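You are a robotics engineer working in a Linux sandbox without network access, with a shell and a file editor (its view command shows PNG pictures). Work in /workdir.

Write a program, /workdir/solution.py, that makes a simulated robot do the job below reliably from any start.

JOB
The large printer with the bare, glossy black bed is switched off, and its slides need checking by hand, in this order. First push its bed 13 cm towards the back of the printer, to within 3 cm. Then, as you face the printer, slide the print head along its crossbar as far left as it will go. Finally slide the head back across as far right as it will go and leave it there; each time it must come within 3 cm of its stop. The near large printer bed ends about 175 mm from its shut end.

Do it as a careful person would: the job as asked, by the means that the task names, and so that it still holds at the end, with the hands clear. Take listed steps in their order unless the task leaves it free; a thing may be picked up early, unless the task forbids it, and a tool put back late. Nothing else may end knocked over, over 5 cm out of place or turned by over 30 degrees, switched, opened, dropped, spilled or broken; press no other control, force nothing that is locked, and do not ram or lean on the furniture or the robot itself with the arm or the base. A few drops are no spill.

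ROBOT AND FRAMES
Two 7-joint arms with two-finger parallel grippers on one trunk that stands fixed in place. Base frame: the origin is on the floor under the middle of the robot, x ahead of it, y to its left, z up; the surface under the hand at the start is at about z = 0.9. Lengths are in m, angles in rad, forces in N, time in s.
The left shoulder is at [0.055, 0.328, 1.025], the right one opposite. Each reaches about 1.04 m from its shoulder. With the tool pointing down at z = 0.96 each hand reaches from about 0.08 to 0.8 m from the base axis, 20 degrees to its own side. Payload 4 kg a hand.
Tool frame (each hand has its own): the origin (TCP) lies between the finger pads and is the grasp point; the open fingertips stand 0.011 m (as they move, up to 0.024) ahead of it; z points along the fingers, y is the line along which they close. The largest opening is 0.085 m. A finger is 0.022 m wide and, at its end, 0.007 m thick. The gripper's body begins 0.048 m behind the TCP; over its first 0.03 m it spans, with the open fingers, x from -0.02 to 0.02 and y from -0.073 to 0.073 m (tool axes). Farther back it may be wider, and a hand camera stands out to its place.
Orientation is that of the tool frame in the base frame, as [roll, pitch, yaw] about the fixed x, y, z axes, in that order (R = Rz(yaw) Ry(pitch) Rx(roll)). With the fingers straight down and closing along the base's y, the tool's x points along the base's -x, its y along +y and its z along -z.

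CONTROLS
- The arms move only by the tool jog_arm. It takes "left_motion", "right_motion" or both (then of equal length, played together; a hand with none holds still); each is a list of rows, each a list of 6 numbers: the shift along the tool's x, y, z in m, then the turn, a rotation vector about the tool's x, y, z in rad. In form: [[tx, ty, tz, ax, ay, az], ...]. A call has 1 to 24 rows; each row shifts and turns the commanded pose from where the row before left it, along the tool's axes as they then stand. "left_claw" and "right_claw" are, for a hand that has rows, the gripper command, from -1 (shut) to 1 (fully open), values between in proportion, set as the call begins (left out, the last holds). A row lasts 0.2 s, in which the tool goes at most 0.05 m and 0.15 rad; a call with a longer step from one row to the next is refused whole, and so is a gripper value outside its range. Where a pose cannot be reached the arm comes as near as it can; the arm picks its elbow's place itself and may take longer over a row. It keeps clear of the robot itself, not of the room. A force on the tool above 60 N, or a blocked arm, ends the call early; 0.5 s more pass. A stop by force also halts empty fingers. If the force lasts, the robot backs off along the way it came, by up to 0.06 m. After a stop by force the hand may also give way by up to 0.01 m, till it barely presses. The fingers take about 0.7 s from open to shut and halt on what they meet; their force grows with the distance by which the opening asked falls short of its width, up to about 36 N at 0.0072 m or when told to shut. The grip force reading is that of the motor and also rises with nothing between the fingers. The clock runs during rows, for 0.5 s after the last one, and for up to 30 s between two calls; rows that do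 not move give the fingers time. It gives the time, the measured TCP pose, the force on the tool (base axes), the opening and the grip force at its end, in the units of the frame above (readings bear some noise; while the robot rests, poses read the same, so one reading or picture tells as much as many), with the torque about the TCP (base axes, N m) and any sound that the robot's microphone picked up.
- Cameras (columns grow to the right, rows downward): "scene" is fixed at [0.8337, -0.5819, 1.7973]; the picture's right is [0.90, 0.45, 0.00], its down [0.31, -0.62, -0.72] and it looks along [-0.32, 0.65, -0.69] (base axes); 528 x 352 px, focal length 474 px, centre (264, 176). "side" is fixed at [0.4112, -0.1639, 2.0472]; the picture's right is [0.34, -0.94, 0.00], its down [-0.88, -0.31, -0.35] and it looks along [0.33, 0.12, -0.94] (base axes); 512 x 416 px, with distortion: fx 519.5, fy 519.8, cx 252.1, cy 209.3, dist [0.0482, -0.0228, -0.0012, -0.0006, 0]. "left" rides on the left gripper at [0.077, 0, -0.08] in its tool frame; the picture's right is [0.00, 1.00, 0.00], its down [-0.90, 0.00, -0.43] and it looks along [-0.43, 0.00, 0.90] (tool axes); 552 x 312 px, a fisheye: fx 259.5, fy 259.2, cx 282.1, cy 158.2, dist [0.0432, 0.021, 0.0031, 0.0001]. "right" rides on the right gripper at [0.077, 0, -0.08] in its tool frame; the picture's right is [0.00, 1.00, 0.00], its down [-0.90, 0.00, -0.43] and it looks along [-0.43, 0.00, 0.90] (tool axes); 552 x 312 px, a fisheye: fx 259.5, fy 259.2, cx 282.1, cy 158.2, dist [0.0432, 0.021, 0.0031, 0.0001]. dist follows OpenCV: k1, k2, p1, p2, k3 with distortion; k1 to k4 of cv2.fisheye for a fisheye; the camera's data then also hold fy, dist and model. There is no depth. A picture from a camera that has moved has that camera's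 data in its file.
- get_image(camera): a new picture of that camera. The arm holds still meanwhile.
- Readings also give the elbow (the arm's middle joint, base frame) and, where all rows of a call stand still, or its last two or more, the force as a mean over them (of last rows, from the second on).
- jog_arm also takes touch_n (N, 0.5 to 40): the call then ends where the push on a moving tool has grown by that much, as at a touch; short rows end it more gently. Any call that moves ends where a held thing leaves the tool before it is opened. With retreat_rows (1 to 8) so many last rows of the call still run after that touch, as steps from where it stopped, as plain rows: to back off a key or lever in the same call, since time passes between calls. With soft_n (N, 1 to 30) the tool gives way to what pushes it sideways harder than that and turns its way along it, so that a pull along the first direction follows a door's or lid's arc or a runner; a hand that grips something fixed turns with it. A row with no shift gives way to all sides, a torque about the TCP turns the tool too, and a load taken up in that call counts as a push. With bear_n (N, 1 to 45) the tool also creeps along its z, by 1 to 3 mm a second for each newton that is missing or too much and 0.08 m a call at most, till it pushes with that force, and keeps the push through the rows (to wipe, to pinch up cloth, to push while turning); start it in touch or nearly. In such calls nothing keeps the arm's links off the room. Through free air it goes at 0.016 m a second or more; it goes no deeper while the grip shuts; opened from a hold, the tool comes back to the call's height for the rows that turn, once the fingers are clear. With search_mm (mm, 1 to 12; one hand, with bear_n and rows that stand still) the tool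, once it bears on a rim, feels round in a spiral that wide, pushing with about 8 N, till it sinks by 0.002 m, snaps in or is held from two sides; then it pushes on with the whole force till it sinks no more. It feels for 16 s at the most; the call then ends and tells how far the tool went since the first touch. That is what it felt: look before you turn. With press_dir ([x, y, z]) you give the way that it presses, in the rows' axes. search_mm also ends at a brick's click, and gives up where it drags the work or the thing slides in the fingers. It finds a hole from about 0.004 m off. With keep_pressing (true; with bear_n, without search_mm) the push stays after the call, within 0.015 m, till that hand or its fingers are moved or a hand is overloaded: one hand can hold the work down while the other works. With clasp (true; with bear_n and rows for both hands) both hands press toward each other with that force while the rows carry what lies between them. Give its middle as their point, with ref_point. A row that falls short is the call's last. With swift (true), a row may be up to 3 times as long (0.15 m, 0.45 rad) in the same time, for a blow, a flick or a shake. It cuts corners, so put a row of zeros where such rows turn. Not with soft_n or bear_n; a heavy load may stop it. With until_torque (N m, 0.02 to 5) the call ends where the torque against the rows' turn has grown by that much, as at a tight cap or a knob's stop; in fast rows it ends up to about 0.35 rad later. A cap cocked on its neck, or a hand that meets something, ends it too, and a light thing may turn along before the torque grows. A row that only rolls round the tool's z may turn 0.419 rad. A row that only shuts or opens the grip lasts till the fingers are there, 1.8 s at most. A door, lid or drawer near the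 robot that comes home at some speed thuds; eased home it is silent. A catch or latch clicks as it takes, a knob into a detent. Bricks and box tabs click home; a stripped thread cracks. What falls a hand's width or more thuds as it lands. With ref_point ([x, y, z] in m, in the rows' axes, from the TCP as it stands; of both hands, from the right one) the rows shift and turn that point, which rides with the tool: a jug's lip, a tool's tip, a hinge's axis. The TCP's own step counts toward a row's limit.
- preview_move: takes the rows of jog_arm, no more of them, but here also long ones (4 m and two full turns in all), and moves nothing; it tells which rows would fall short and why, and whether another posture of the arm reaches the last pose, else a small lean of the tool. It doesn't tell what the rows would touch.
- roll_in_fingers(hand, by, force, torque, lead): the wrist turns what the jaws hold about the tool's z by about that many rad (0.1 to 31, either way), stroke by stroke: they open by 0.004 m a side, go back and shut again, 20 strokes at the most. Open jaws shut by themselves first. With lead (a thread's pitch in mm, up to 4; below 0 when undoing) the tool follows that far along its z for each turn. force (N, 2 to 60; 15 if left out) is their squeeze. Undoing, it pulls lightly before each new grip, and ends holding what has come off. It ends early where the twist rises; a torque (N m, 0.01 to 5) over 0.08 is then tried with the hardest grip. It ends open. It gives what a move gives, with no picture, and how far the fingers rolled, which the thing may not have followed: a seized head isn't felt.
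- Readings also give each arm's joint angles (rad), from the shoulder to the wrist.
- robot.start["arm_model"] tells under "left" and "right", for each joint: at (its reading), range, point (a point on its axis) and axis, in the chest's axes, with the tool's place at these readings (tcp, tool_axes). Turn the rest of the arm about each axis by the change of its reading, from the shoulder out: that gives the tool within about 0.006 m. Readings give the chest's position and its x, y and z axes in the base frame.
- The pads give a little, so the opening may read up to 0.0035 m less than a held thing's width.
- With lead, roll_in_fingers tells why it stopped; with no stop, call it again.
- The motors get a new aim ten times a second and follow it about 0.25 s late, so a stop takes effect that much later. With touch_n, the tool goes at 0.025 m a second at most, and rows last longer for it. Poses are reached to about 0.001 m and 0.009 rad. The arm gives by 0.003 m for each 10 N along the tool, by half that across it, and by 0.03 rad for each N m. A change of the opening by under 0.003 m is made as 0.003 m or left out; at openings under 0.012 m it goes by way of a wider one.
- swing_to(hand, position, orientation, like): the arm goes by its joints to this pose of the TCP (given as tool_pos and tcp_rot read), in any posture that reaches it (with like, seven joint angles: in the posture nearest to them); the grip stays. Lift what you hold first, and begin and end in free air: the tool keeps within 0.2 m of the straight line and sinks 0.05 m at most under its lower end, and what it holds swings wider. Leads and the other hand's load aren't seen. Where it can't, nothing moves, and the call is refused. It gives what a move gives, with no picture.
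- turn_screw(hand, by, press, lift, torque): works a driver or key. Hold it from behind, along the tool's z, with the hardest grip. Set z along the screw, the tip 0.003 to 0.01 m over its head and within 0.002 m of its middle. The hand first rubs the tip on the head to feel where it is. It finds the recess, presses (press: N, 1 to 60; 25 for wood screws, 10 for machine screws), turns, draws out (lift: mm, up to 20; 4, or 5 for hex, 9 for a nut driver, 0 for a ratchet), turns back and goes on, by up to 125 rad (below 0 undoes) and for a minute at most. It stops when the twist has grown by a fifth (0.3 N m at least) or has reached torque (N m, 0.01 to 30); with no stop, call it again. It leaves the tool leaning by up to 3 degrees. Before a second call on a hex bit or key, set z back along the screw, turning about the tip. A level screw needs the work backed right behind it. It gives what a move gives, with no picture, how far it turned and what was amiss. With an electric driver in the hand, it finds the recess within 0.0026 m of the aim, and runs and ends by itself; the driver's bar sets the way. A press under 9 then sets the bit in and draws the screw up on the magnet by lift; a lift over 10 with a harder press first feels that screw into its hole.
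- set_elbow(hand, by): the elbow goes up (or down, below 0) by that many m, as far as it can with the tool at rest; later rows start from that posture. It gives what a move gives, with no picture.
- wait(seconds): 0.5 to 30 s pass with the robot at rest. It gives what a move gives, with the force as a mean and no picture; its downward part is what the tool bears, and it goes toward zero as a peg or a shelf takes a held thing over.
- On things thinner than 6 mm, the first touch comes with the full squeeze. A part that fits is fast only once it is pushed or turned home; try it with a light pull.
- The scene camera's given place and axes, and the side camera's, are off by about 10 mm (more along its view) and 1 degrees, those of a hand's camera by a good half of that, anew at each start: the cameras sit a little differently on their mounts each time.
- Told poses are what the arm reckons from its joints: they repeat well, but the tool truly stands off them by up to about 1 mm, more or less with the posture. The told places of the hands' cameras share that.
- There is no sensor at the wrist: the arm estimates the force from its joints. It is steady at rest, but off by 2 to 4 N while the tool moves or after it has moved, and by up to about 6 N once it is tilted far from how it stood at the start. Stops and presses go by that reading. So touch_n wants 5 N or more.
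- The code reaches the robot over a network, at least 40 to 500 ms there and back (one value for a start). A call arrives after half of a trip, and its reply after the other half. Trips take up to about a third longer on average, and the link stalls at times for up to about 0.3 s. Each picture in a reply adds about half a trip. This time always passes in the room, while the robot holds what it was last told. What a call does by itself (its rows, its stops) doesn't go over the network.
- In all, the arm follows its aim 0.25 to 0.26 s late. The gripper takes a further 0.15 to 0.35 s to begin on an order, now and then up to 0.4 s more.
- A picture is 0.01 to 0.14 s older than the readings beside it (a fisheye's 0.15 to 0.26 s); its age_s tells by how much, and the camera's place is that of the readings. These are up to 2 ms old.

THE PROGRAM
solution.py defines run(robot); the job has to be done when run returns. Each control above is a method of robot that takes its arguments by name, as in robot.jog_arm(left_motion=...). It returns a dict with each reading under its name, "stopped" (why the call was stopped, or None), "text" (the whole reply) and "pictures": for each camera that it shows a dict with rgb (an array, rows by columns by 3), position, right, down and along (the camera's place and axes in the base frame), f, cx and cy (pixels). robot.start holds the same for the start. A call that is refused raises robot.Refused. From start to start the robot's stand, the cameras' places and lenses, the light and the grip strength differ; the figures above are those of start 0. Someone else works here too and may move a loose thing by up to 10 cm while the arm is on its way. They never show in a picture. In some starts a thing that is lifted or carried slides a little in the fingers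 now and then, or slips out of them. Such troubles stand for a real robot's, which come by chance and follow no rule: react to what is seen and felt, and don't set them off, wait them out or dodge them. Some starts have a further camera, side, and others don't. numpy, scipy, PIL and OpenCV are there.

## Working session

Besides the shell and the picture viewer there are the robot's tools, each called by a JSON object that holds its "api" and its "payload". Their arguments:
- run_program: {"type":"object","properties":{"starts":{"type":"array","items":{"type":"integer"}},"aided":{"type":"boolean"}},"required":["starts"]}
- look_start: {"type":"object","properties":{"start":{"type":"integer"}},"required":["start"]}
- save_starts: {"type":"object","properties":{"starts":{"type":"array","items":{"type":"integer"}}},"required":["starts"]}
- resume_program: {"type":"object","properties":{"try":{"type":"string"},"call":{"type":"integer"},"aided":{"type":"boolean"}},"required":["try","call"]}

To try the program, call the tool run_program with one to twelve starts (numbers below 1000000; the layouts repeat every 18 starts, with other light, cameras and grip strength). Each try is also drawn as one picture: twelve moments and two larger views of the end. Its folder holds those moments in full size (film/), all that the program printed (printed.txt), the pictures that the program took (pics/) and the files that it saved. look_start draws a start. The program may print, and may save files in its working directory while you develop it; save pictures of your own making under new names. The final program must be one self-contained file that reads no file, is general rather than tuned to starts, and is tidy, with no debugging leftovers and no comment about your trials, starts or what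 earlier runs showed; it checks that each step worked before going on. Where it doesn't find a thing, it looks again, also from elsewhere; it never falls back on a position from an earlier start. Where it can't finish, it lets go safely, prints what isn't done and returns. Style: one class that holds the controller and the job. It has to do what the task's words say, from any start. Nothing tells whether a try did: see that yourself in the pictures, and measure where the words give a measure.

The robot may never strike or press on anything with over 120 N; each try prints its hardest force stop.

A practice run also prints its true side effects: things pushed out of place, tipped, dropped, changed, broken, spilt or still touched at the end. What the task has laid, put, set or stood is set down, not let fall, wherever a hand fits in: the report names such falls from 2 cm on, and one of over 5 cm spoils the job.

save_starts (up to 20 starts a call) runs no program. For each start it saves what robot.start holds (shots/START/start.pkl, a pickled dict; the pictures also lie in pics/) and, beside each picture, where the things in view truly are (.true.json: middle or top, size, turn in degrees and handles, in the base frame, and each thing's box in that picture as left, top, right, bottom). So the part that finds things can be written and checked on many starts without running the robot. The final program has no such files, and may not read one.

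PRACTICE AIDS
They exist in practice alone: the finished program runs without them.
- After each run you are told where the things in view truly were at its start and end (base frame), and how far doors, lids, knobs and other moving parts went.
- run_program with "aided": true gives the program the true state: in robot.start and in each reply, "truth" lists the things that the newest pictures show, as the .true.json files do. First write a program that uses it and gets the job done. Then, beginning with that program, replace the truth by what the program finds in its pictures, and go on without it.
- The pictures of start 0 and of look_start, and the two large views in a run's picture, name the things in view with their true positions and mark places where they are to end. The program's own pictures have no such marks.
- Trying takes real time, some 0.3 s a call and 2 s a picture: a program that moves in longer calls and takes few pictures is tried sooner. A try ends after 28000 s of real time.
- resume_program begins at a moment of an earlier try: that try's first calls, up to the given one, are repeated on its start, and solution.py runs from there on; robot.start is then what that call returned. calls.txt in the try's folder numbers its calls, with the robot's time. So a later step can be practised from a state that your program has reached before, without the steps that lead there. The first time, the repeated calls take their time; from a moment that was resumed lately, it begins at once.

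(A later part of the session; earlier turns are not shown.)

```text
Printer front at [ 0.366 -0.035  0.963]; working with the left hand.
The bed has gone back 129 mm.
The head is at its left stop, +223 mm from the middle.
The head is at its right stop, -100 mm from the middle.
Done: bed pushed back, head slid to its left stop and left at its right stop.

start 504: the program ran to its end; ended at 141 s after 78 calls; force stops 0; side effects: none; picture: runs/011_start504/film.png
truly, at the start (base frame, m): near large printer bed middle [0.659, -0.085, 1.002], slid to -0.105 (shut -0.15, open 0.2); near large printer print head middle [0.798, -0.122, 1.22], slid to -0.02 (shut -0.22, open 0.1); near large printer print key middle [0.517, 0.316, 0.999], slid to -0.0 (shut 0.0, open 0.003); near large printer home key middle [0.501, 0.316, 0.982], slid to -0.0 (shut 0.0, open 0.003); near large printer heat key middle [0.517, 0.28, 0.999], slid to -0.0 (shut 0.0, open 0.003); near large printer probe key middle [0.501, 0.28, 0.982], slid to -0.0 (shut 0.0, open 0.003); near large printer load key middle [0.517, 0.244, 0.999], slid to -0.0 (shut 0.0, open 0.003); near large printer stop key middle [0.501, 0.244, 0.982], slid to -0.0 (shut 0.0, open 0.003); near large printer power switch middle [0.364, 0.155, 0.964], turned to -7.0 degrees (shut -7.0, open 7.0); hex driver middle [0.394, -0.512, 0.904], turned -145.0 degrees; far large printer home key middle [0.525, -0.634, 1.011], slid to -0.0 (shut 0.0, open 0.003); far large printer print key middle [0.541, -0.634, 1.029], slid to -0.0 (shut 0.0, open 0.003); far large printer probe key middle [0.525, -0.67, 1.011], slid to -0.0 (shut 0.0, open 0.003); far large printer heat key middle [0.541, -0.67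, 1.029], slid to -0.0 (shut 0.0, open 0.003); solid bed glue tin middle [0.66, 0.49, 0.911], turned -90.0 degrees; far large printer stop key middle [0.525, -0.706, 1.011], slid to -0.0 (shut 0.0, open 0.003)
truly, at the end (base frame, m): near large printer bed middle [0.789, -0.085, 1.002], slid to 0.0247 (shut -0.15, open 0.2); near large printer print head middle [0.798, -0.242, 1.218], slid to 0.1 (shut -0.22, open 0.1); near large printer print key middle [0.517, 0.316, 0.999], slid to -0.0 (shut 0.0, open 0.003); near large printer home key middle [0.501, 0.316, 0.982], slid to -0.0 (shut 0.0, open 0.003); near large printer heat key middle [0.517, 0.28, 0.999], slid to -0.0 (shut 0.0, open 0.003); near large printer probe key middle [0.501, 0.28, 0.982], slid to -0.0 (shut 0.0, open 0.003); near large printer load key middle [0.517, 0.244, 0.999], slid to -0.0 (shut 0.0, open 0.003); near large printer stop key middle [0.501, 0.244, 0.982], slid to -0.0 (shut 0.0, open 0.003); near large printer gantry middle [0.826, -0.072, 1.181], slid to 0.1064 (shut 0.0, open 0.44); near large printer power switch middle [0.364, 0.155, 0.964], turned to -7.0 degrees (shut -7.0, open 7.0)
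truly, parts that move: near large printer bed slides from -150 (shut) to 200 (open) mm: -105 at the start, -105 to 24.7 on the way, 24.7 at the end; near large printer print head slides from -220 (shut) to 100 (open) mm: -20 at the start, -220 to 100 on the way, 100 at the end; near large printer print key slides from 0 (shut) to 3 (open) mm: -0 at the start, -0 to -0 on the way, -0 at the end; near large printer home key slides from 0 (shut) to 3 (open) mm: -0 at the start, -0 to -0 on the way, -0 at the end; near large printer heat key slides from 0 (shut) to 3 (open) mm: -0 at the start, -0 to -0 on the way, -0 at the end; near large printer probe key slides from 0 (shut) to 3 (open) mm: -0 at the start, -0 to -0 on the way, -0 at the end; near large printer load key slides from 0 (shut) to 3 (open) mm: -0 at the start, -0 to -0 on the way, -0 at the end; near large printer stop key slides from 0 (shut) to 3 (open) mm: -0 at the start, -0 to -0 on the way, -0 at the end
Printer front at [ 0.373 -0.09   0.958]; working with the right hand.
The bed has gone back 131 mm.
The head is at its left stop, +228 mm from the middle.
The head is at its right stop, -93 mm from the middle.
Done: bed pushed back, head slid to its left stop and left at its right stop.

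start 605: the program ran to its end; ended at 151 s after 78 calls; force stops 0; side effects: none; picture: runs/011_start605/film.png
truly, at the start (base frame, m): near large printer bed middle [0.659, 0.015, 1.002], slid to -0.105 (shut -0.15, open 0.2); near large printer print head middle [0.798, -0.022, 1.22], slid to -0.02 (shut -0.22, open 0.1); near large printer power switch middle [0.364, 0.255, 0.964], turned to -7.0 degrees (shut -7.0, open 7.0); near large printer load key middle [0.517, 0.344, 0.999], slid to -0.0 (shut 0.0, open 0.003); near large printer stop key middle [0.501, 0.344, 0.982], slid to -0.0 (shut 0.0, open 0.003); near large printer heat key middle [0.517, 0.38, 0.999], slid to -0.0 (shut 0.0, open 0.003); near large printer probe key middle [0.501, 0.38, 0.982], slid to -0.0 (shut 0.0, open 0.003); near large printer print key middle [0.517, 0.416, 0.999], slid to -0.0 (shut 0.0, open 0.003); near large printer home key middle [0.501, 0.416, 0.982], slid to -0.0 (shut 0.0, open 0.003); hex driver middle [0.394, -0.412, 0.904], turned -145.0 degrees; far large printer home key middle [0.525, -0.534, 1.011], slid to -0.0 (shut 0.0, open 0.003); far large printer print key middle [0.541, -0.534, 1.029], slid to -0.0 (shut 0.0, open 0.003); far large printer probe key middle [0.525, -0.57, 1.011], slid to -0.0 (shut 0.0, open 0.003); far large printer heat key middle [0.541, -0.57, 1.029], slid to -0.0 (shut 0.0, open 0.003); far large printer stop key middle [0.525, -0.606, 1.011], slid to -0.0 (shut 0.0, open 0.003); far large printer load key middle [0.541, -0.606, 1.029], slid to -0.0 (shut 0.0, open 0.003)
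truly, at the end (base frame, m): near large printer bed middle [0.789, 0.015, 1.002], slid to 0.025 (shut -0.15, open 0.2); near large printer print head middle [0.798, -0.142, 1.218], slid to 0.1 (shut -0.22, open 0.1); far large printer print key middle [0.541, -0.534, 1.029], slid to -0.0 (shut 0.0, open 0.003); far large printer home key middle [0.525, -0.534, 1.011], slid to -0.0 (shut 0.0, open 0.003); hex driver middle [0.394, -0.412, 0.904], turned -145.0 degrees; far large printer probe key middle [0.525, -0.57, 1.011], slid to -0.0 (shut 0.0, open 0.003); far large printer load key middle [0.541, -0.606, 1.029], slid to -0.0 (shut 0.0, open 0.003); far large printer stop key middle [0.525, -0.606, 1.011], slid to -0.0 (shut 0.0, open 0.003); near large printer gantry middle [0.826, 0.028, 1.181], slid to 0.1063 (shut 0.0, open 0.44); far large printer power switch middle [0.341, -0.695, 0.964], turned to -7.0 degrees (shut -7.0, open 7.0); near large printer power switch middle [0.364, 0.255, 0.964], turned to -7.0 degrees (shut -7.0, open 7.0); near large printer load key middle [0.517, 0.344, 0.999], slid to -0.0 (shut 0.0, open 0.003); near large printer stop key middle [0.501, 0.344, 0.982], slid to -0.0 (shut 0.0, open 0.003); near large printer heat key middle [0.517, 0.38, 0.999], slid to -0.0 (shut 0.0, open 0.003)
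truly, parts that move: near large printer bed slides from -150 (shut) to 200 (open) mm: -105 at the start, -105 to 25 on the way, 25 at the end; near large printer print head slides from -220 (shut) to 100 (open) mm: -20 at the start, -220 to 100 on the way, 100 at the end; near large printer power switch turns from -7 (shut) to 7 (open) degrees: -7 at the start, -7 to -7 on the way, -7 at the end; near large printer load key slides from 0 (shut) to 3 (open) mm: -0 at the start, -0 to -0 on the way, -0 at the end; near large printer stop key slides from 0 (shut) to 3 (open) mm: -0 at the start, -0 to -0 on the way, -0 at the end; near large printer heat key slides from 0 (shut) to 3 (open) mm: -0 at the start, -0 to -0 on the way, -0 at the end; near large printer probe key slides from 0 (shut) to 3 (open) mm: -0 at the start, -0 to -0 on the way, -0 at the end; near large printer print key slides from 0 (shut) to 3 (open) mm: -0 at the start, -0 to -0 on the way, -0 at the end
Printer front at [0.366 0.018 0.964]; working with the left hand.
The bed has gone back 130 mm.
The head is at its left stop, +218 mm from the middle.
The head is at its right stop, -104 mm from the middle.
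Done: bed pushed back, head slid to its left stop and left at its right stop.

start 706: the program ran to its end; ended at 185 s after 78 calls; force stops 0; side effects: none; picture: runs/011_start706/film.png
truly, at the start (base frame, m): near large printer bed middle [0.659, -0.035, 1.002], slid to -0.105 (shut -0.15, open 0.2); near large printer print head middle [0.798, -0.072, 1.22], slid to -0.02 (shut -0.22, open 0.1); near large printer heat key middle [0.517, 0.33, 0.999], slid to -0.0 (shut 0.0, open 0.003); near large printer probe key middle [0.501, 0.33, 0.982], slid to -0.0 (shut 0.0, open 0.003); near large printer print key middle [0.517, 0.366, 0.999], slid to -0.0 (shut 0.0, open 0.003); near large printer home key middle [0.501, 0.366, 0.982], slid to -0.0 (shut 0.0, open 0.003); near large printer load key middle [0.517, 0.294, 0.999], slid to -0.0 (shut 0.0, open 0.003); near large printer stop key middle [0.501, 0.294, 0.982], slid to -0.0 (shut 0.0, open 0.003); near large printer power switch middle [0.364, 0.205, 0.964], turned to -7.0 degrees (shut -7.0, open 7.0); hex driver middle [0.394, -0.462, 0.904], turned -145.0 degrees; far large printer home key middle [0.525, -0.584, 1.011], slid to -0.0 (shut 0.0, open 0.003); far large printer print key middle [0.541, -0.584, 1.029], slid to -0.0 (shut 0.0, open 0.003); far large printer probe key middle [0.525, -0.62, 1.011], slid to -0.0 (shut 0.0, open 0.003); far large printer heat key middle [0.541, -0.62, 1.029], slid to -0.0 (shut 0.0, open 0.003); far large printer stop key middle [0.525, -0.656, 1.011], slid to -0.0 (shut 0.0, open 0.003); far large printer load key middle [0.541, -0.656, 1.029], slid to -0.0 (shut 0.0, open 0.003)
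truly, at the end (base frame, m): near large printer bed middle [0.789, -0.035, 1.002], slid to 0.0252 (shut -0.15, open 0.2); near large printer print head middle [0.798, -0.192, 1.218], slid to 0.1 (shut -0.22, open 0.1); hex driver middle [0.394, -0.462, 0.904], turned -145.0 degrees; far large printer home key middle [0.525, -0.584, 1.011], slid to -0.0 (shut 0.0, open 0.003); far large printer heat key middle [0.541, -0.62, 1.029], slid to -0.0 (shut 0.0, open 0.003); far large printer probe key middle [0.525, -0.62, 1.011], slid to -0.0 (shut 0.0, open 0.003); near large printer gantry middle [0.826, -0.022, 1.181], slid to 0.1062 (shut 0.0, open 0.44); far large printer load key middle [0.541, -0.656, 1.029], slid to -0.0 (shut 0.0, open 0.003); far large printer stop key middle [0.525, -0.656, 1.011], slid to -0.0 (shut 0.0, open 0.003); near large printer power switch middle [0.364, 0.205, 0.964], turned to -7.0 degrees (shut -7.0, open 7.0); far large printer power switch middle [0.341, -0.745, 0.964], turned to -7.0 degrees (shut -7.0, open 7.0); near large printer load key middle [0.517, 0.294, 0.999], slid to -0.0 (shut 0.0, open 0.003); near large printer stop key middle [0.501, 0.294, 0.982], slid to -0.0 (shut 0.0, open 0.003); near large printer heat key middle [0.517, 0.33, 0.999], slid to -0.0 (shut 0.0, open 0.003)
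truly, parts that move: near large printer bed slides from -150 (shut) to 200 (open) mm: -105 at the start, -105 to 25.2 on the way, 25.2 at the end; near large printer print head slides from -220 (shut) to 100 (open) mm: -20 at the start, -220 to 100 on the way, 100 at the end; near large printer heat key slides from 0 (shut) to 3 (open) mm: -0 at the start, -0 to -0 on the way, -0 at the end; near large printer probe key slides from 0 (shut) to 3 (open) mm: -0 at the start, -0 to -0 on the way, -0 at the end; near large printer print key slides from 0 (shut) to 3 (open) mm: -0 at the start, -0 to -0 on the way, -0 at the end; near large printer home key slides from 0 (shut) to 3 (open) mm: -0 at the start, -0 to -0 on the way, -0 at the end; near large printer load key slides from 0 (shut) to 3 (open) mm: -0 at the start, -0 to -0 on the way, -0 at the end; near large printer stop key slides from 0 (shut) to 3 (open) mm: -0 at the start, -0 to -0 on the way, -0 at the end
Printer front at [ 0.37  -0.037  0.963]; working with the left hand.
The bed has gone back 130 mm.
The head is at its left stop, +226 mm from the middle.
The head is at its right stop, -97 mm from the middle.
Done: bed pushed back, head slid to its left stop and left at its right stop.

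start 807: the program ran to its end; ended at 143 s after 78 calls; force stops 0; side effects: none; picture: runs/011_start807/film.png
truly, at the start (base frame, m): near large printer bed middle [0.659, -0.085, 1.002], slid to -0.105 (shut -0.15, open 0.2); near large printer print head middle [0.798, -0.122, 1.22], slid to -0.02 (shut -0.22, open 0.1); near large printer print key middle [0.517, 0.316, 0.999], slid to -0.0 (shut 0.0, open 0.003); near large printer home key middle [0.501, 0.316, 0.982], slid to -0.0 (shut 0.0, open 0.003); near large printer heat key middle [0.517, 0.28, 0.999], slid to -0.0 (shut 0.0, open 0.003); near large printer probe key middle [0.501, 0.28, 0.982], slid to -0.0 (shut 0.0, open 0.003); near large printer load key middle [0.517, 0.244, 0.999], slid to -0.0 (shut 0.0, open 0.003); near large printer stop key middle [0.501, 0.244, 0.982], slid to -0.0 (shut 0.0, open 0.003); near large printer power switch middle [0.364, 0.155, 0.964], turned to -7.0 degrees (shut -7.0, open 7.0); hex driver middle [0.394, -0.512, 0.904], turned -145.0 degrees; far large printer home key middle [0.525, -0.634, 1.011], slid to -0.0 (shut 0.0, open 0.003); far large printer print key middle [0.541, -0.634, 1.029], slid to -0.0 (shut 0.0, open 0.003); far large printer probe key middle [0.525, -0.67, 1.011], slid to -0.0 (shut 0.0, open 0.003); far large printer heat key middle [0.541, -0.67, 1.029], slid to -0.0 (shut 0.0, open 0.003); solid bed glue tin middle [0.66, 0.49, 0.911], turned -90.0 degrees; far large printer stop key middle [0.525, -0.706, 1.011], slid to -0.0 (shut 0.0, open 0.003)
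truly, at the end (base frame, m): near large printer bed middle [0.789, -0.085, 1.002], slid to 0.025 (shut -0.15, open 0.2); near large printer print head middle [0.798, -0.242, 1.218], slid to 0.1 (shut -0.22, open 0.1); near large printer print key middle [0.517, 0.316, 0.999], slid to -0.0 (shut 0.0, open 0.003); near large printer home key middle [0.501, 0.316, 0.982], slid to -0.0 (shut 0.0, open 0.003); near large printer heat key middle [0.517, 0.28, 0.999], slid to -0.0 (shut 0.0, open 0.003); near large printer probe key middle [0.501, 0.28, 0.982], slid to -0.0 (shut 0.0, open 0.003); near large printer load key middle [0.517, 0.244, 0.999], slid to -0.0 (shut 0.0, open 0.003); near large printer stop key middle [0.501, 0.244, 0.982], slid to -0.0 (shut 0.0, open 0.003); near large printer gantry middle [0.826, -0.072, 1.181], slid to 0.1064 (shut 0.0, open 0.44); near large printer power switch middle [0.364, 0.155, 0.964], turned to -7.0 degrees (shut -7.0, open 7.0)
truly, parts that move: near large printer bed slides from -150 (shut) to 200 (open) mm: -105 at the start, -105 to 25 on the way, 25 at the end; near large printer print head slides from -220 (shut) to 100 (open) mm: -20 at the start, -220 to 100 on the way, 100 at the end; near large printer print key slides from 0 (shut) to 3 (open) mm: -0 at the start, -0 to -0 on the way, -0 at the end; near large printer home key slides from 0 (shut) to 3 (open) mm: -0 at the start, -0 to -0 on the way, -0 at the end; near large printer heat key slides from 0 (shut) to 3 (open) mm: -0 at the start, -0 to -0 on the way, -0 at the end; near large printer probe key slides from 0 (shut) to 3 (open) mm: -0 at the start, -0 to -0 on the way, -0 at the end; near large printer load key slides from 0 (shut) to 3 (open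) mm: -0 at the start, -0 to -0 on the way, -0 at the end; near large printer stop key slides from 0 (shut) to 3 (open) mm: -0 at the start, -0 to -0 on the way, -0 at the end
Printer front at [ 0.369 -0.083  0.958]; working with the right hand.
The bed has gone back 132 mm.
The head is at its left stop, +217 mm from the middle.
The head is at its right stop, -106 mm from the middle.
Done: bed pushed back, head slid to its left stop and left at its right stop.

start 908: the program ran to its end; ended at 171 s after 78 calls; force stops 0; side effects: none; picture: runs/011_start908/film.png
truly, at the start (base frame, m): near large printer bed middle [0.659, 0.015, 1.002], slid to -0.105 (shut -0.15, open 0.2); near large printer print head middle [0.798, -0.022, 1.22], slid to -0.02 (shut -0.22, open 0.1); near large printer power switch middle [0.364, 0.255, 0.964], turned to -7.0 degrees (shut -7.0, open 7.0); near large printer load key middle [0.517, 0.344, 0.999], slid to -0.0 (shut 0.0, open 0.003); near large printer stop key middle [0.501, 0.344, 0.982], slid to -0.0 (shut 0.0, open 0.003); near large printer heat key middle [0.517, 0.38, 0.999], slid to -0.0 (shut 0.0, open 0.003); near large printer probe key middle [0.501, 0.38, 0.982], slid to -0.0 (shut 0.0, open 0.003); near large printer print key middle [0.517, 0.416, 0.999], slid to -0.0 (shut 0.0, open 0.003); near large printer home key middle [0.501, 0.416, 0.982], slid to -0.0 (shut 0.0, open 0.003); hex driver middle [0.394, -0.412, 0.904], turned -145.0 degrees; far large printer home key middle [0.525, -0.534, 1.011], slid to -0.0 (shut 0.0, open 0.003); far large printer probe key middle [0.525, -0.57, 1.011], slid to -0.0 (shut 0.0, open 0.003); far large printer heat key middle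 [0.541, -0.57, 1.029], slid to -0.0 (shut 0.0, open 0.003); far large printer stop key middle [0.525, -0.606, 1.011], slid to -0.0 (shut 0.0, open 0.003); far large printer load key middle [0.541, -0.606, 1.029], slid to -0.0 (shut 0.0, open 0.003); far large printer power switch middle [0.341, -0.695, 0.964], turned to -7.0 degrees (shut -7.0, open 7.0)
truly, at the end (base frame, m): near large printer bed middle [0.789, 0.015, 1.002], slid to 0.0252 (shut -0.15, open 0.2); near large printer print head middle [0.798, -0.142, 1.218], slid to 0.1 (shut -0.22, open 0.1); far large printer print key middle [0.541, -0.534, 1.029], slid to -0.0 (shut 0.0, open 0.003); far large printer home key middle [0.525, -0.534, 1.011], slid to -0.0 (shut 0.0, open 0.003); hex driver middle [0.394, -0.412, 0.904], turned -145.0 degrees; far large printer probe key middle [0.525, -0.57, 1.011], slid to -0.0 (shut 0.0, open 0.003); far large printer stop key middle [0.525, -0.606, 1.011], slid to -0.0 (shut 0.0, open 0.003); near large printer gantry middle [0.826, 0.028, 1.181], slid to 0.1063 (shut 0.0, open 0.44); far large printer power switch middle [0.341, -0.695, 0.964], turned to -7.0 degrees (shut -7.0, open 7.0); near large printer power switch middle [0.364, 0.255, 0.964], turned to -7.0 degrees (shut -7.0, open 7.0); near large printer load key middle [0.517, 0.344, 0.999], slid to -0.0 (shut 0.0, open 0.003); near large printer stop key middle [0.501, 0.344, 0.982], slid to -0.0 (shut 0.0, open 0.003); near large printer heat key middle [0.517, 0.38, 0.999], slid to -0.0 (shut 0.0, open 0.003)
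truly, parts that move: near large printer bed slides from -150 (shut) to 200 (open) mm: -105 at the start, -105 to 25.2 on the way, 25.2 at the end; near large printer print head slides from -220 (shut) to 100 (open) mm: -20 at the start, -220 to 100 on the way, 100 at the end; near large printer power switch turns from -7 (shut) to 7 (open) degrees: -7 at the start, -7 to -7 on the way, -7 at the end; near large printer load key slides from 0 (shut) to 3 (open) mm: -0 at the start, -0 to -0 on the way, -0 at the end; near large printer stop key slides from 0 (shut) to 3 (open) mm: -0 at the start, -0 to -0 on the way, -0 at the end; near large printer heat key slides from 0 (shut) to 3 (open) mm: -0 at the start, -0 to -0 on the way, -0 at the end; near large printer probe key slides from 0 (shut) to 3 (open) mm: -0 at the start, -0 to -0 on the way, -0 at the end; near large printer print key slides from 0 (shut) to 3 (open) mm: -0 at the start, -0 to -0 on the way, -0 at the end
Printer front at [0.369 0.017 0.957]; working with the left hand.
The bed has gone back 131 mm.
The head is at its left stop, +218 mm from the middle.
The head is at its right stop, -100 mm from the middle.
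Done: bed pushed back, head slid to its left stop and left at its right stop.

start 1009: the program ran to its end; ended at 152 s after 78 calls; force stops 0; side effects: none; picture: runs/011_start1009/film.png
truly, at the start (base frame, m): near large printer bed middle [0.659, -0.035, 1.002], slid to -0.105 (shut -0.15, open 0.2); near large printer print head middle [0.798, -0.072, 1.22], slid to -0.02 (shut -0.22, open 0.1); near large printer heat key middle [0.517, 0.33, 0.999], slid to -0.0 (shut 0.0, open 0.003); near large printer probe key middle [0.501, 0.33, 0.982], slid to -0.0 (shut 0.0, open 0.003); near large printer print key middle [0.517, 0.366, 0.999], slid to -0.0 (shut 0.0, open 0.003); near large printer home key middle [0.501, 0.366, 0.982], slid to -0.0 (shut 0.0, open 0.003); near large printer load key middle [0.517, 0.294, 0.999], slid to -0.0 (shut 0.0, open 0.003); near large printer stop key middle [0.501, 0.294, 0.982], slid to -0.0 (shut 0.0, open 0.003); near large printer power switch middle [0.364, 0.205, 0.964], turned to -7.0 degrees (shut -7.0, open 7.0); hex driver middle [0.394, -0.462, 0.904], turned -145.0 degrees; far large printer home key middle [0.525, -0.584, 1.011], slid to -0.0 (shut 0.0, open 0.003); far large printer print key middle [0.541, -0.584, 1.029], slid to -0.0 (shut 0.0, open 0.003); far large printer probe key middle [0.525, -0.62, 1.011], slid to -0.0 (shut 0.0, open 0.003); far large printer heat key middle [0.541, -0.62, 1.029], slid to -0.0 (shut 0.0, open 0.003); far large printer stop key middle [0.525, -0.656, 1.011], slid to -0.0 (shut 0.0, open 0.003); far large printer load key middle [0.541, -0.656, 1.029], slid to -0.0 (shut 0.0, open 0.003)
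truly, at the end (base frame, m): near large printer bed middle [0.789, -0.035, 1.002], slid to 0.0247 (shut -0.15, open 0.2); near large printer print head middle [0.798, -0.192, 1.218], slid to 0.1 (shut -0.22, open 0.1); hex driver middle [0.394, -0.462, 0.904], turned -145.0 degrees; far large printer print key middle [0.541, -0.584, 1.029], slid to -0.0 (shut 0.0, open 0.003); far large printer home key middle [0.525, -0.584, 1.011], slid to -0.0 (shut 0.0, open 0.003); far large printer heat key middle [0.541, -0.62, 1.029], slid to -0.0 (shut 0.0, open 0.003); far large printer probe key middle [0.525, -0.62, 1.011], slid to -0.0 (shut 0.0, open 0.003); near large printer gantry middle [0.826, -0.022, 1.181], slid to 0.1064 (shut 0.0, open 0.44); far large printer load key middle [0.541, -0.656, 1.029], slid to -0.0 (shut 0.0, open 0.003); far large printer stop key middle [0.525, -0.656, 1.011], slid to -0.0 (shut 0.0, open 0.003); near large printer power switch middle [0.364, 0.205, 0.964], turned to -7.0 degrees (shut -7.0, open 7.0); far large printer power switch middle [0.341, -0.745, 0.964], turned to -7.0 degrees (shut -7.0, open 7.0); near large printer load key middle [0.517, 0.294, 0.999], slid to -0.0 (shut 0.0, open 0.003); near large printer stop key middle [0.501, 0.294, 0.982], slid to -0.0 (shut 0.0, open 0.003); near large printer heat key middle [0.517, 0.33, 0.999], slid to -0.0 (shut 0.0, open 0.003)
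truly, parts that move: near large printer bed slides from -150 (shut) to 200 (open) mm: -105 at the start, -105 to 24.7 on the way, 24.7 at the end; near large printer print head slides from -220 (shut) to 100 (open) mm: -20 at the start, -220 to 100 on the way, 100 at the end; near large printer heat key slides from 0 (shut) to 3 (open) mm: -0 at the start, -0 to -0 on the way, -0 at the end; near large printer probe key slides from 0 (shut) to 3 (open) mm: -0 at the start, -0 to -0 on the way, -0 at the end; near large printer print key slides from 0 (shut) to 3 (open) mm: -0 at the start, -0 to -0 on the way, -0 at the end; near large printer home key slides from 0 (shut) to 3 (open) mm: -0 at the start, -0 to -0 on the way, -0 at the end; near large printer load key slides from 0 (shut) to 3 (open) mm: -0 at the start, -0 to -0 on the way, -0 at the end; near large printer stop key slides from 0 (shut) to 3 (open) mm: -0 at the start, -0 to -0 on the way, -0 at the end
Printer front at [ 0.373 -0.033  0.964]; working with the left hand.
The bed has gone back 131 mm.
The head is at its left stop, +219 mm from the middle.
The head is at its right stop, -104 mm from the middle.
Done: bed pushed back, head slid to its left stop and left at its right stop.

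start 1110: the program ran to its end; ended at 147 s after 78 calls; force stops 0; side effects: none; picture: runs/011_start1110/film.png
truly, at the start (base frame, m): near large printer bed middle [0.659, -0.085, 1.002], slid to -0.105 (shut -0.15, open 0.2); near large printer print head middle [0.798, -0.122, 1.22], slid to -0.02 (shut -0.22, open 0.1); near large printer print key middle [0.517, 0.316, 0.999], slid to -0.0 (shut 0.0, open 0.003); near large printer home key middle [0.501, 0.316, 0.982], slid to -0.0 (shut 0.0, open 0.003); near large printer heat key middle [0.517, 0.28, 0.999], slid to -0.0 (shut 0.0, open 0.003); near large printer probe key middle [0.501, 0.28, 0.982], slid to -0.0 (shut 0.0, open 0.003); near large printer load key middle [0.517, 0.244, 0.999], slid to -0.0 (shut 0.0, open 0.003); near large printer stop key middle [0.501, 0.244, 0.982], slid to -0.0 (shut 0.0, open 0.003); near large printer power switch middle [0.364, 0.155, 0.964], turned to -7.0 degrees (shut -7.0, open 7.0); hex driver middle [0.394, -0.512, 0.904], turned -145.0 degrees; far large printer home key middle [0.525, -0.634, 1.011], slid to -0.0 (shut 0.0, open 0.003); far large printer print key middle [0.541, -0.634, 1.029], slid to -0.0 (shut 0.0, open 0.003); far large printer probe key middle [0.525, -0.67, 1.011], slid to -0.0 (shut 0.0, open 0.003); far large printer heat key middle [0.541, -0.67, 1.029], slid to -0.0 (shut 0.0, open 0.003); solid bed glue tin middle [0.66, 0.49, 0.911], turned -90.0 degrees; far large printer stop key middle [0.525, -0.706, 1.011], slid to -0.0 (shut 0.0, open 0.003)
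truly, at the end (base frame, m): near large printer bed middle [0.789, -0.085, 1.002], slid to 0.0247 (shut -0.15, open 0.2); near large printer print head middle [0.798, -0.242, 1.218], slid to 0.1 (shut -0.22, open 0.1); near large printer print key middle [0.517, 0.316, 0.999], slid to -0.0 (shut 0.0, open 0.003); near large printer home key middle [0.501, 0.316, 0.982], slid to -0.0 (shut 0.0, open 0.003); near large printer heat key middle [0.517, 0.28, 0.999], slid to -0.0 (shut 0.0, open 0.003); near large printer probe key middle [0.501, 0.28, 0.982], slid to -0.0 (shut 0.0, open 0.003); near large printer load key middle [0.517, 0.244, 0.999], slid to -0.0 (shut 0.0, open 0.003); near large printer stop key middle [0.501, 0.244, 0.982], slid to -0.0 (shut 0.0, open 0.003); near large printer gantry middle [0.826, -0.072, 1.181], slid to 0.1064 (shut 0.0, open 0.44); near large printer power switch middle [0.364, 0.155, 0.964], turned to -7.0 degrees (shut -7.0, open 7.0)
truly, parts that move: near large printer bed slides from -150 (shut) to 200 (open) mm: -105 at the start, -105 to 24.7 on the way, 24.7 at the end; near large printer print head slides from -220 (shut) to 100 (open) mm: -20 at the start, -220 to 100 on the way, 100 at the end; near large printer print key slides from 0 (shut) to 3 (open) mm: -0 at the start, -0 to -0 on the way, -0 at the end; near large printer home key slides from 0 (shut) to 3 (open) mm: -0 at the start, -0 to -0 on the way, -0 at the end; near large printer heat key slides from 0 (shut) to 3 (open) mm: -0 at the start, -0 to -0 on the way, -0 at the end; near large printer probe key slides from 0 (shut) to 3 (open) mm: -0 at the start, -0 to -0 on the way, -0 at the end; near large printer load key slides from 0 (shut) to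 3 (open) mm: -0 at the start, -0 to -0 on the way, -0 at the end; near large printer stop key slides from 0 (shut) to 3 (open) mm: -0 at the start, -0 to -0 on the way, -0 at the end
Printer front at [ 0.367 -0.085  0.969]; working with the right hand.
The bed has gone back 132 mm.
The head is at its left stop, +223 mm from the middle.
The head is at its right stop, -97 mm from the middle.
Done: bed pushed back, head slid to its left stop and left at its right stop.
```

```bash
cd /workdir && md5sum solution.py main.py && ls runs | tail -15 && wc -l solution.py
```

```text
521a0f109c51ca7863ae04823348b1f0  solution.py
521a0f109c51ca7863ae04823348b1f0  main.py
009_start29
009_start30
009_start31
010_start32
010_start33
011_start1009
011_start1110
011_start201
011_start302
011_start403
011_start504
011_start605
011_start706
011_start807
011_start908
590 solution.py
```

View /workdir/runs/011_start908/film.png

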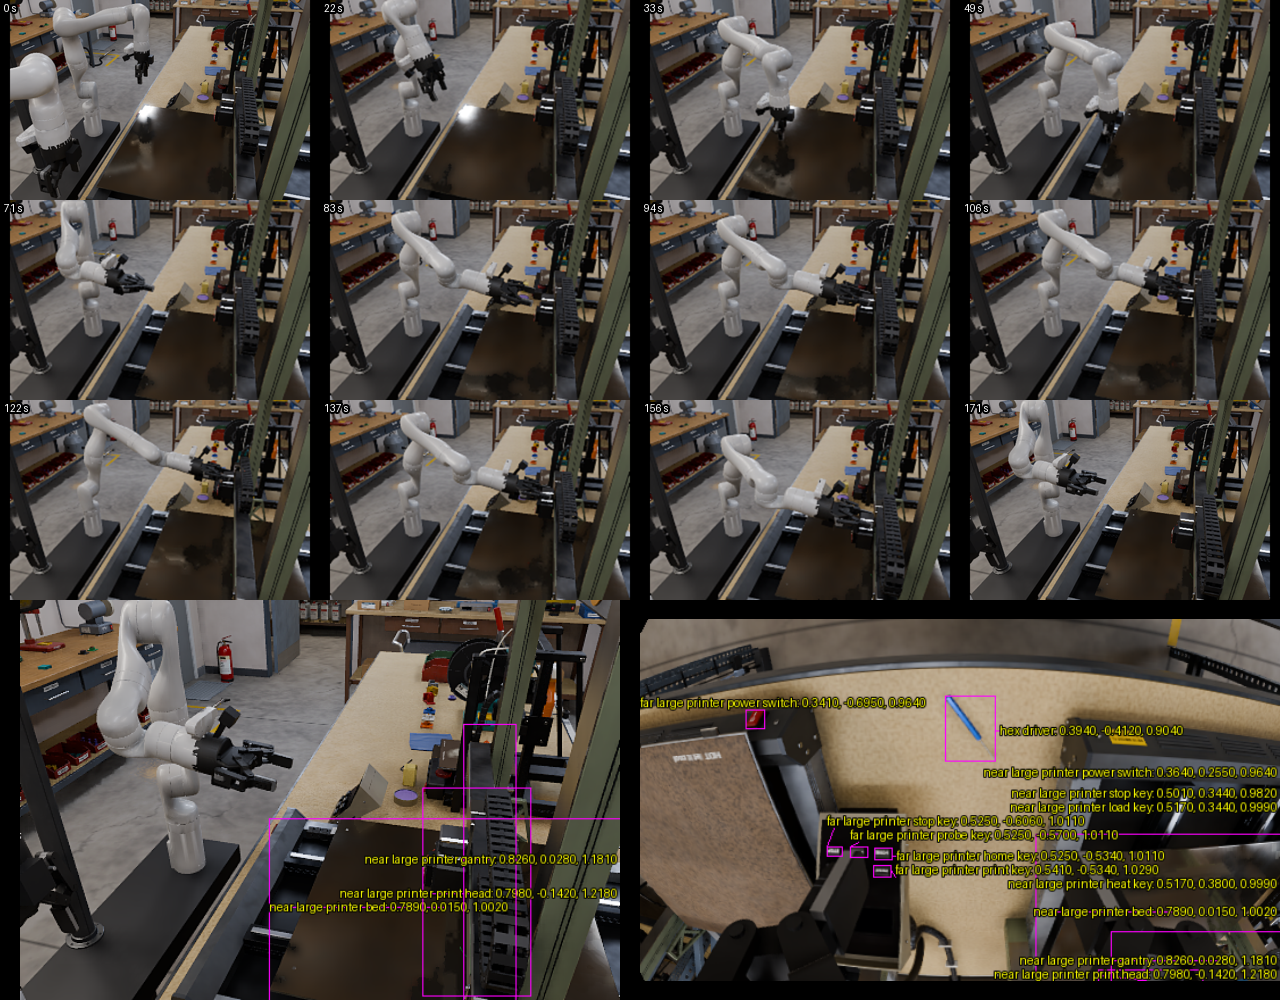

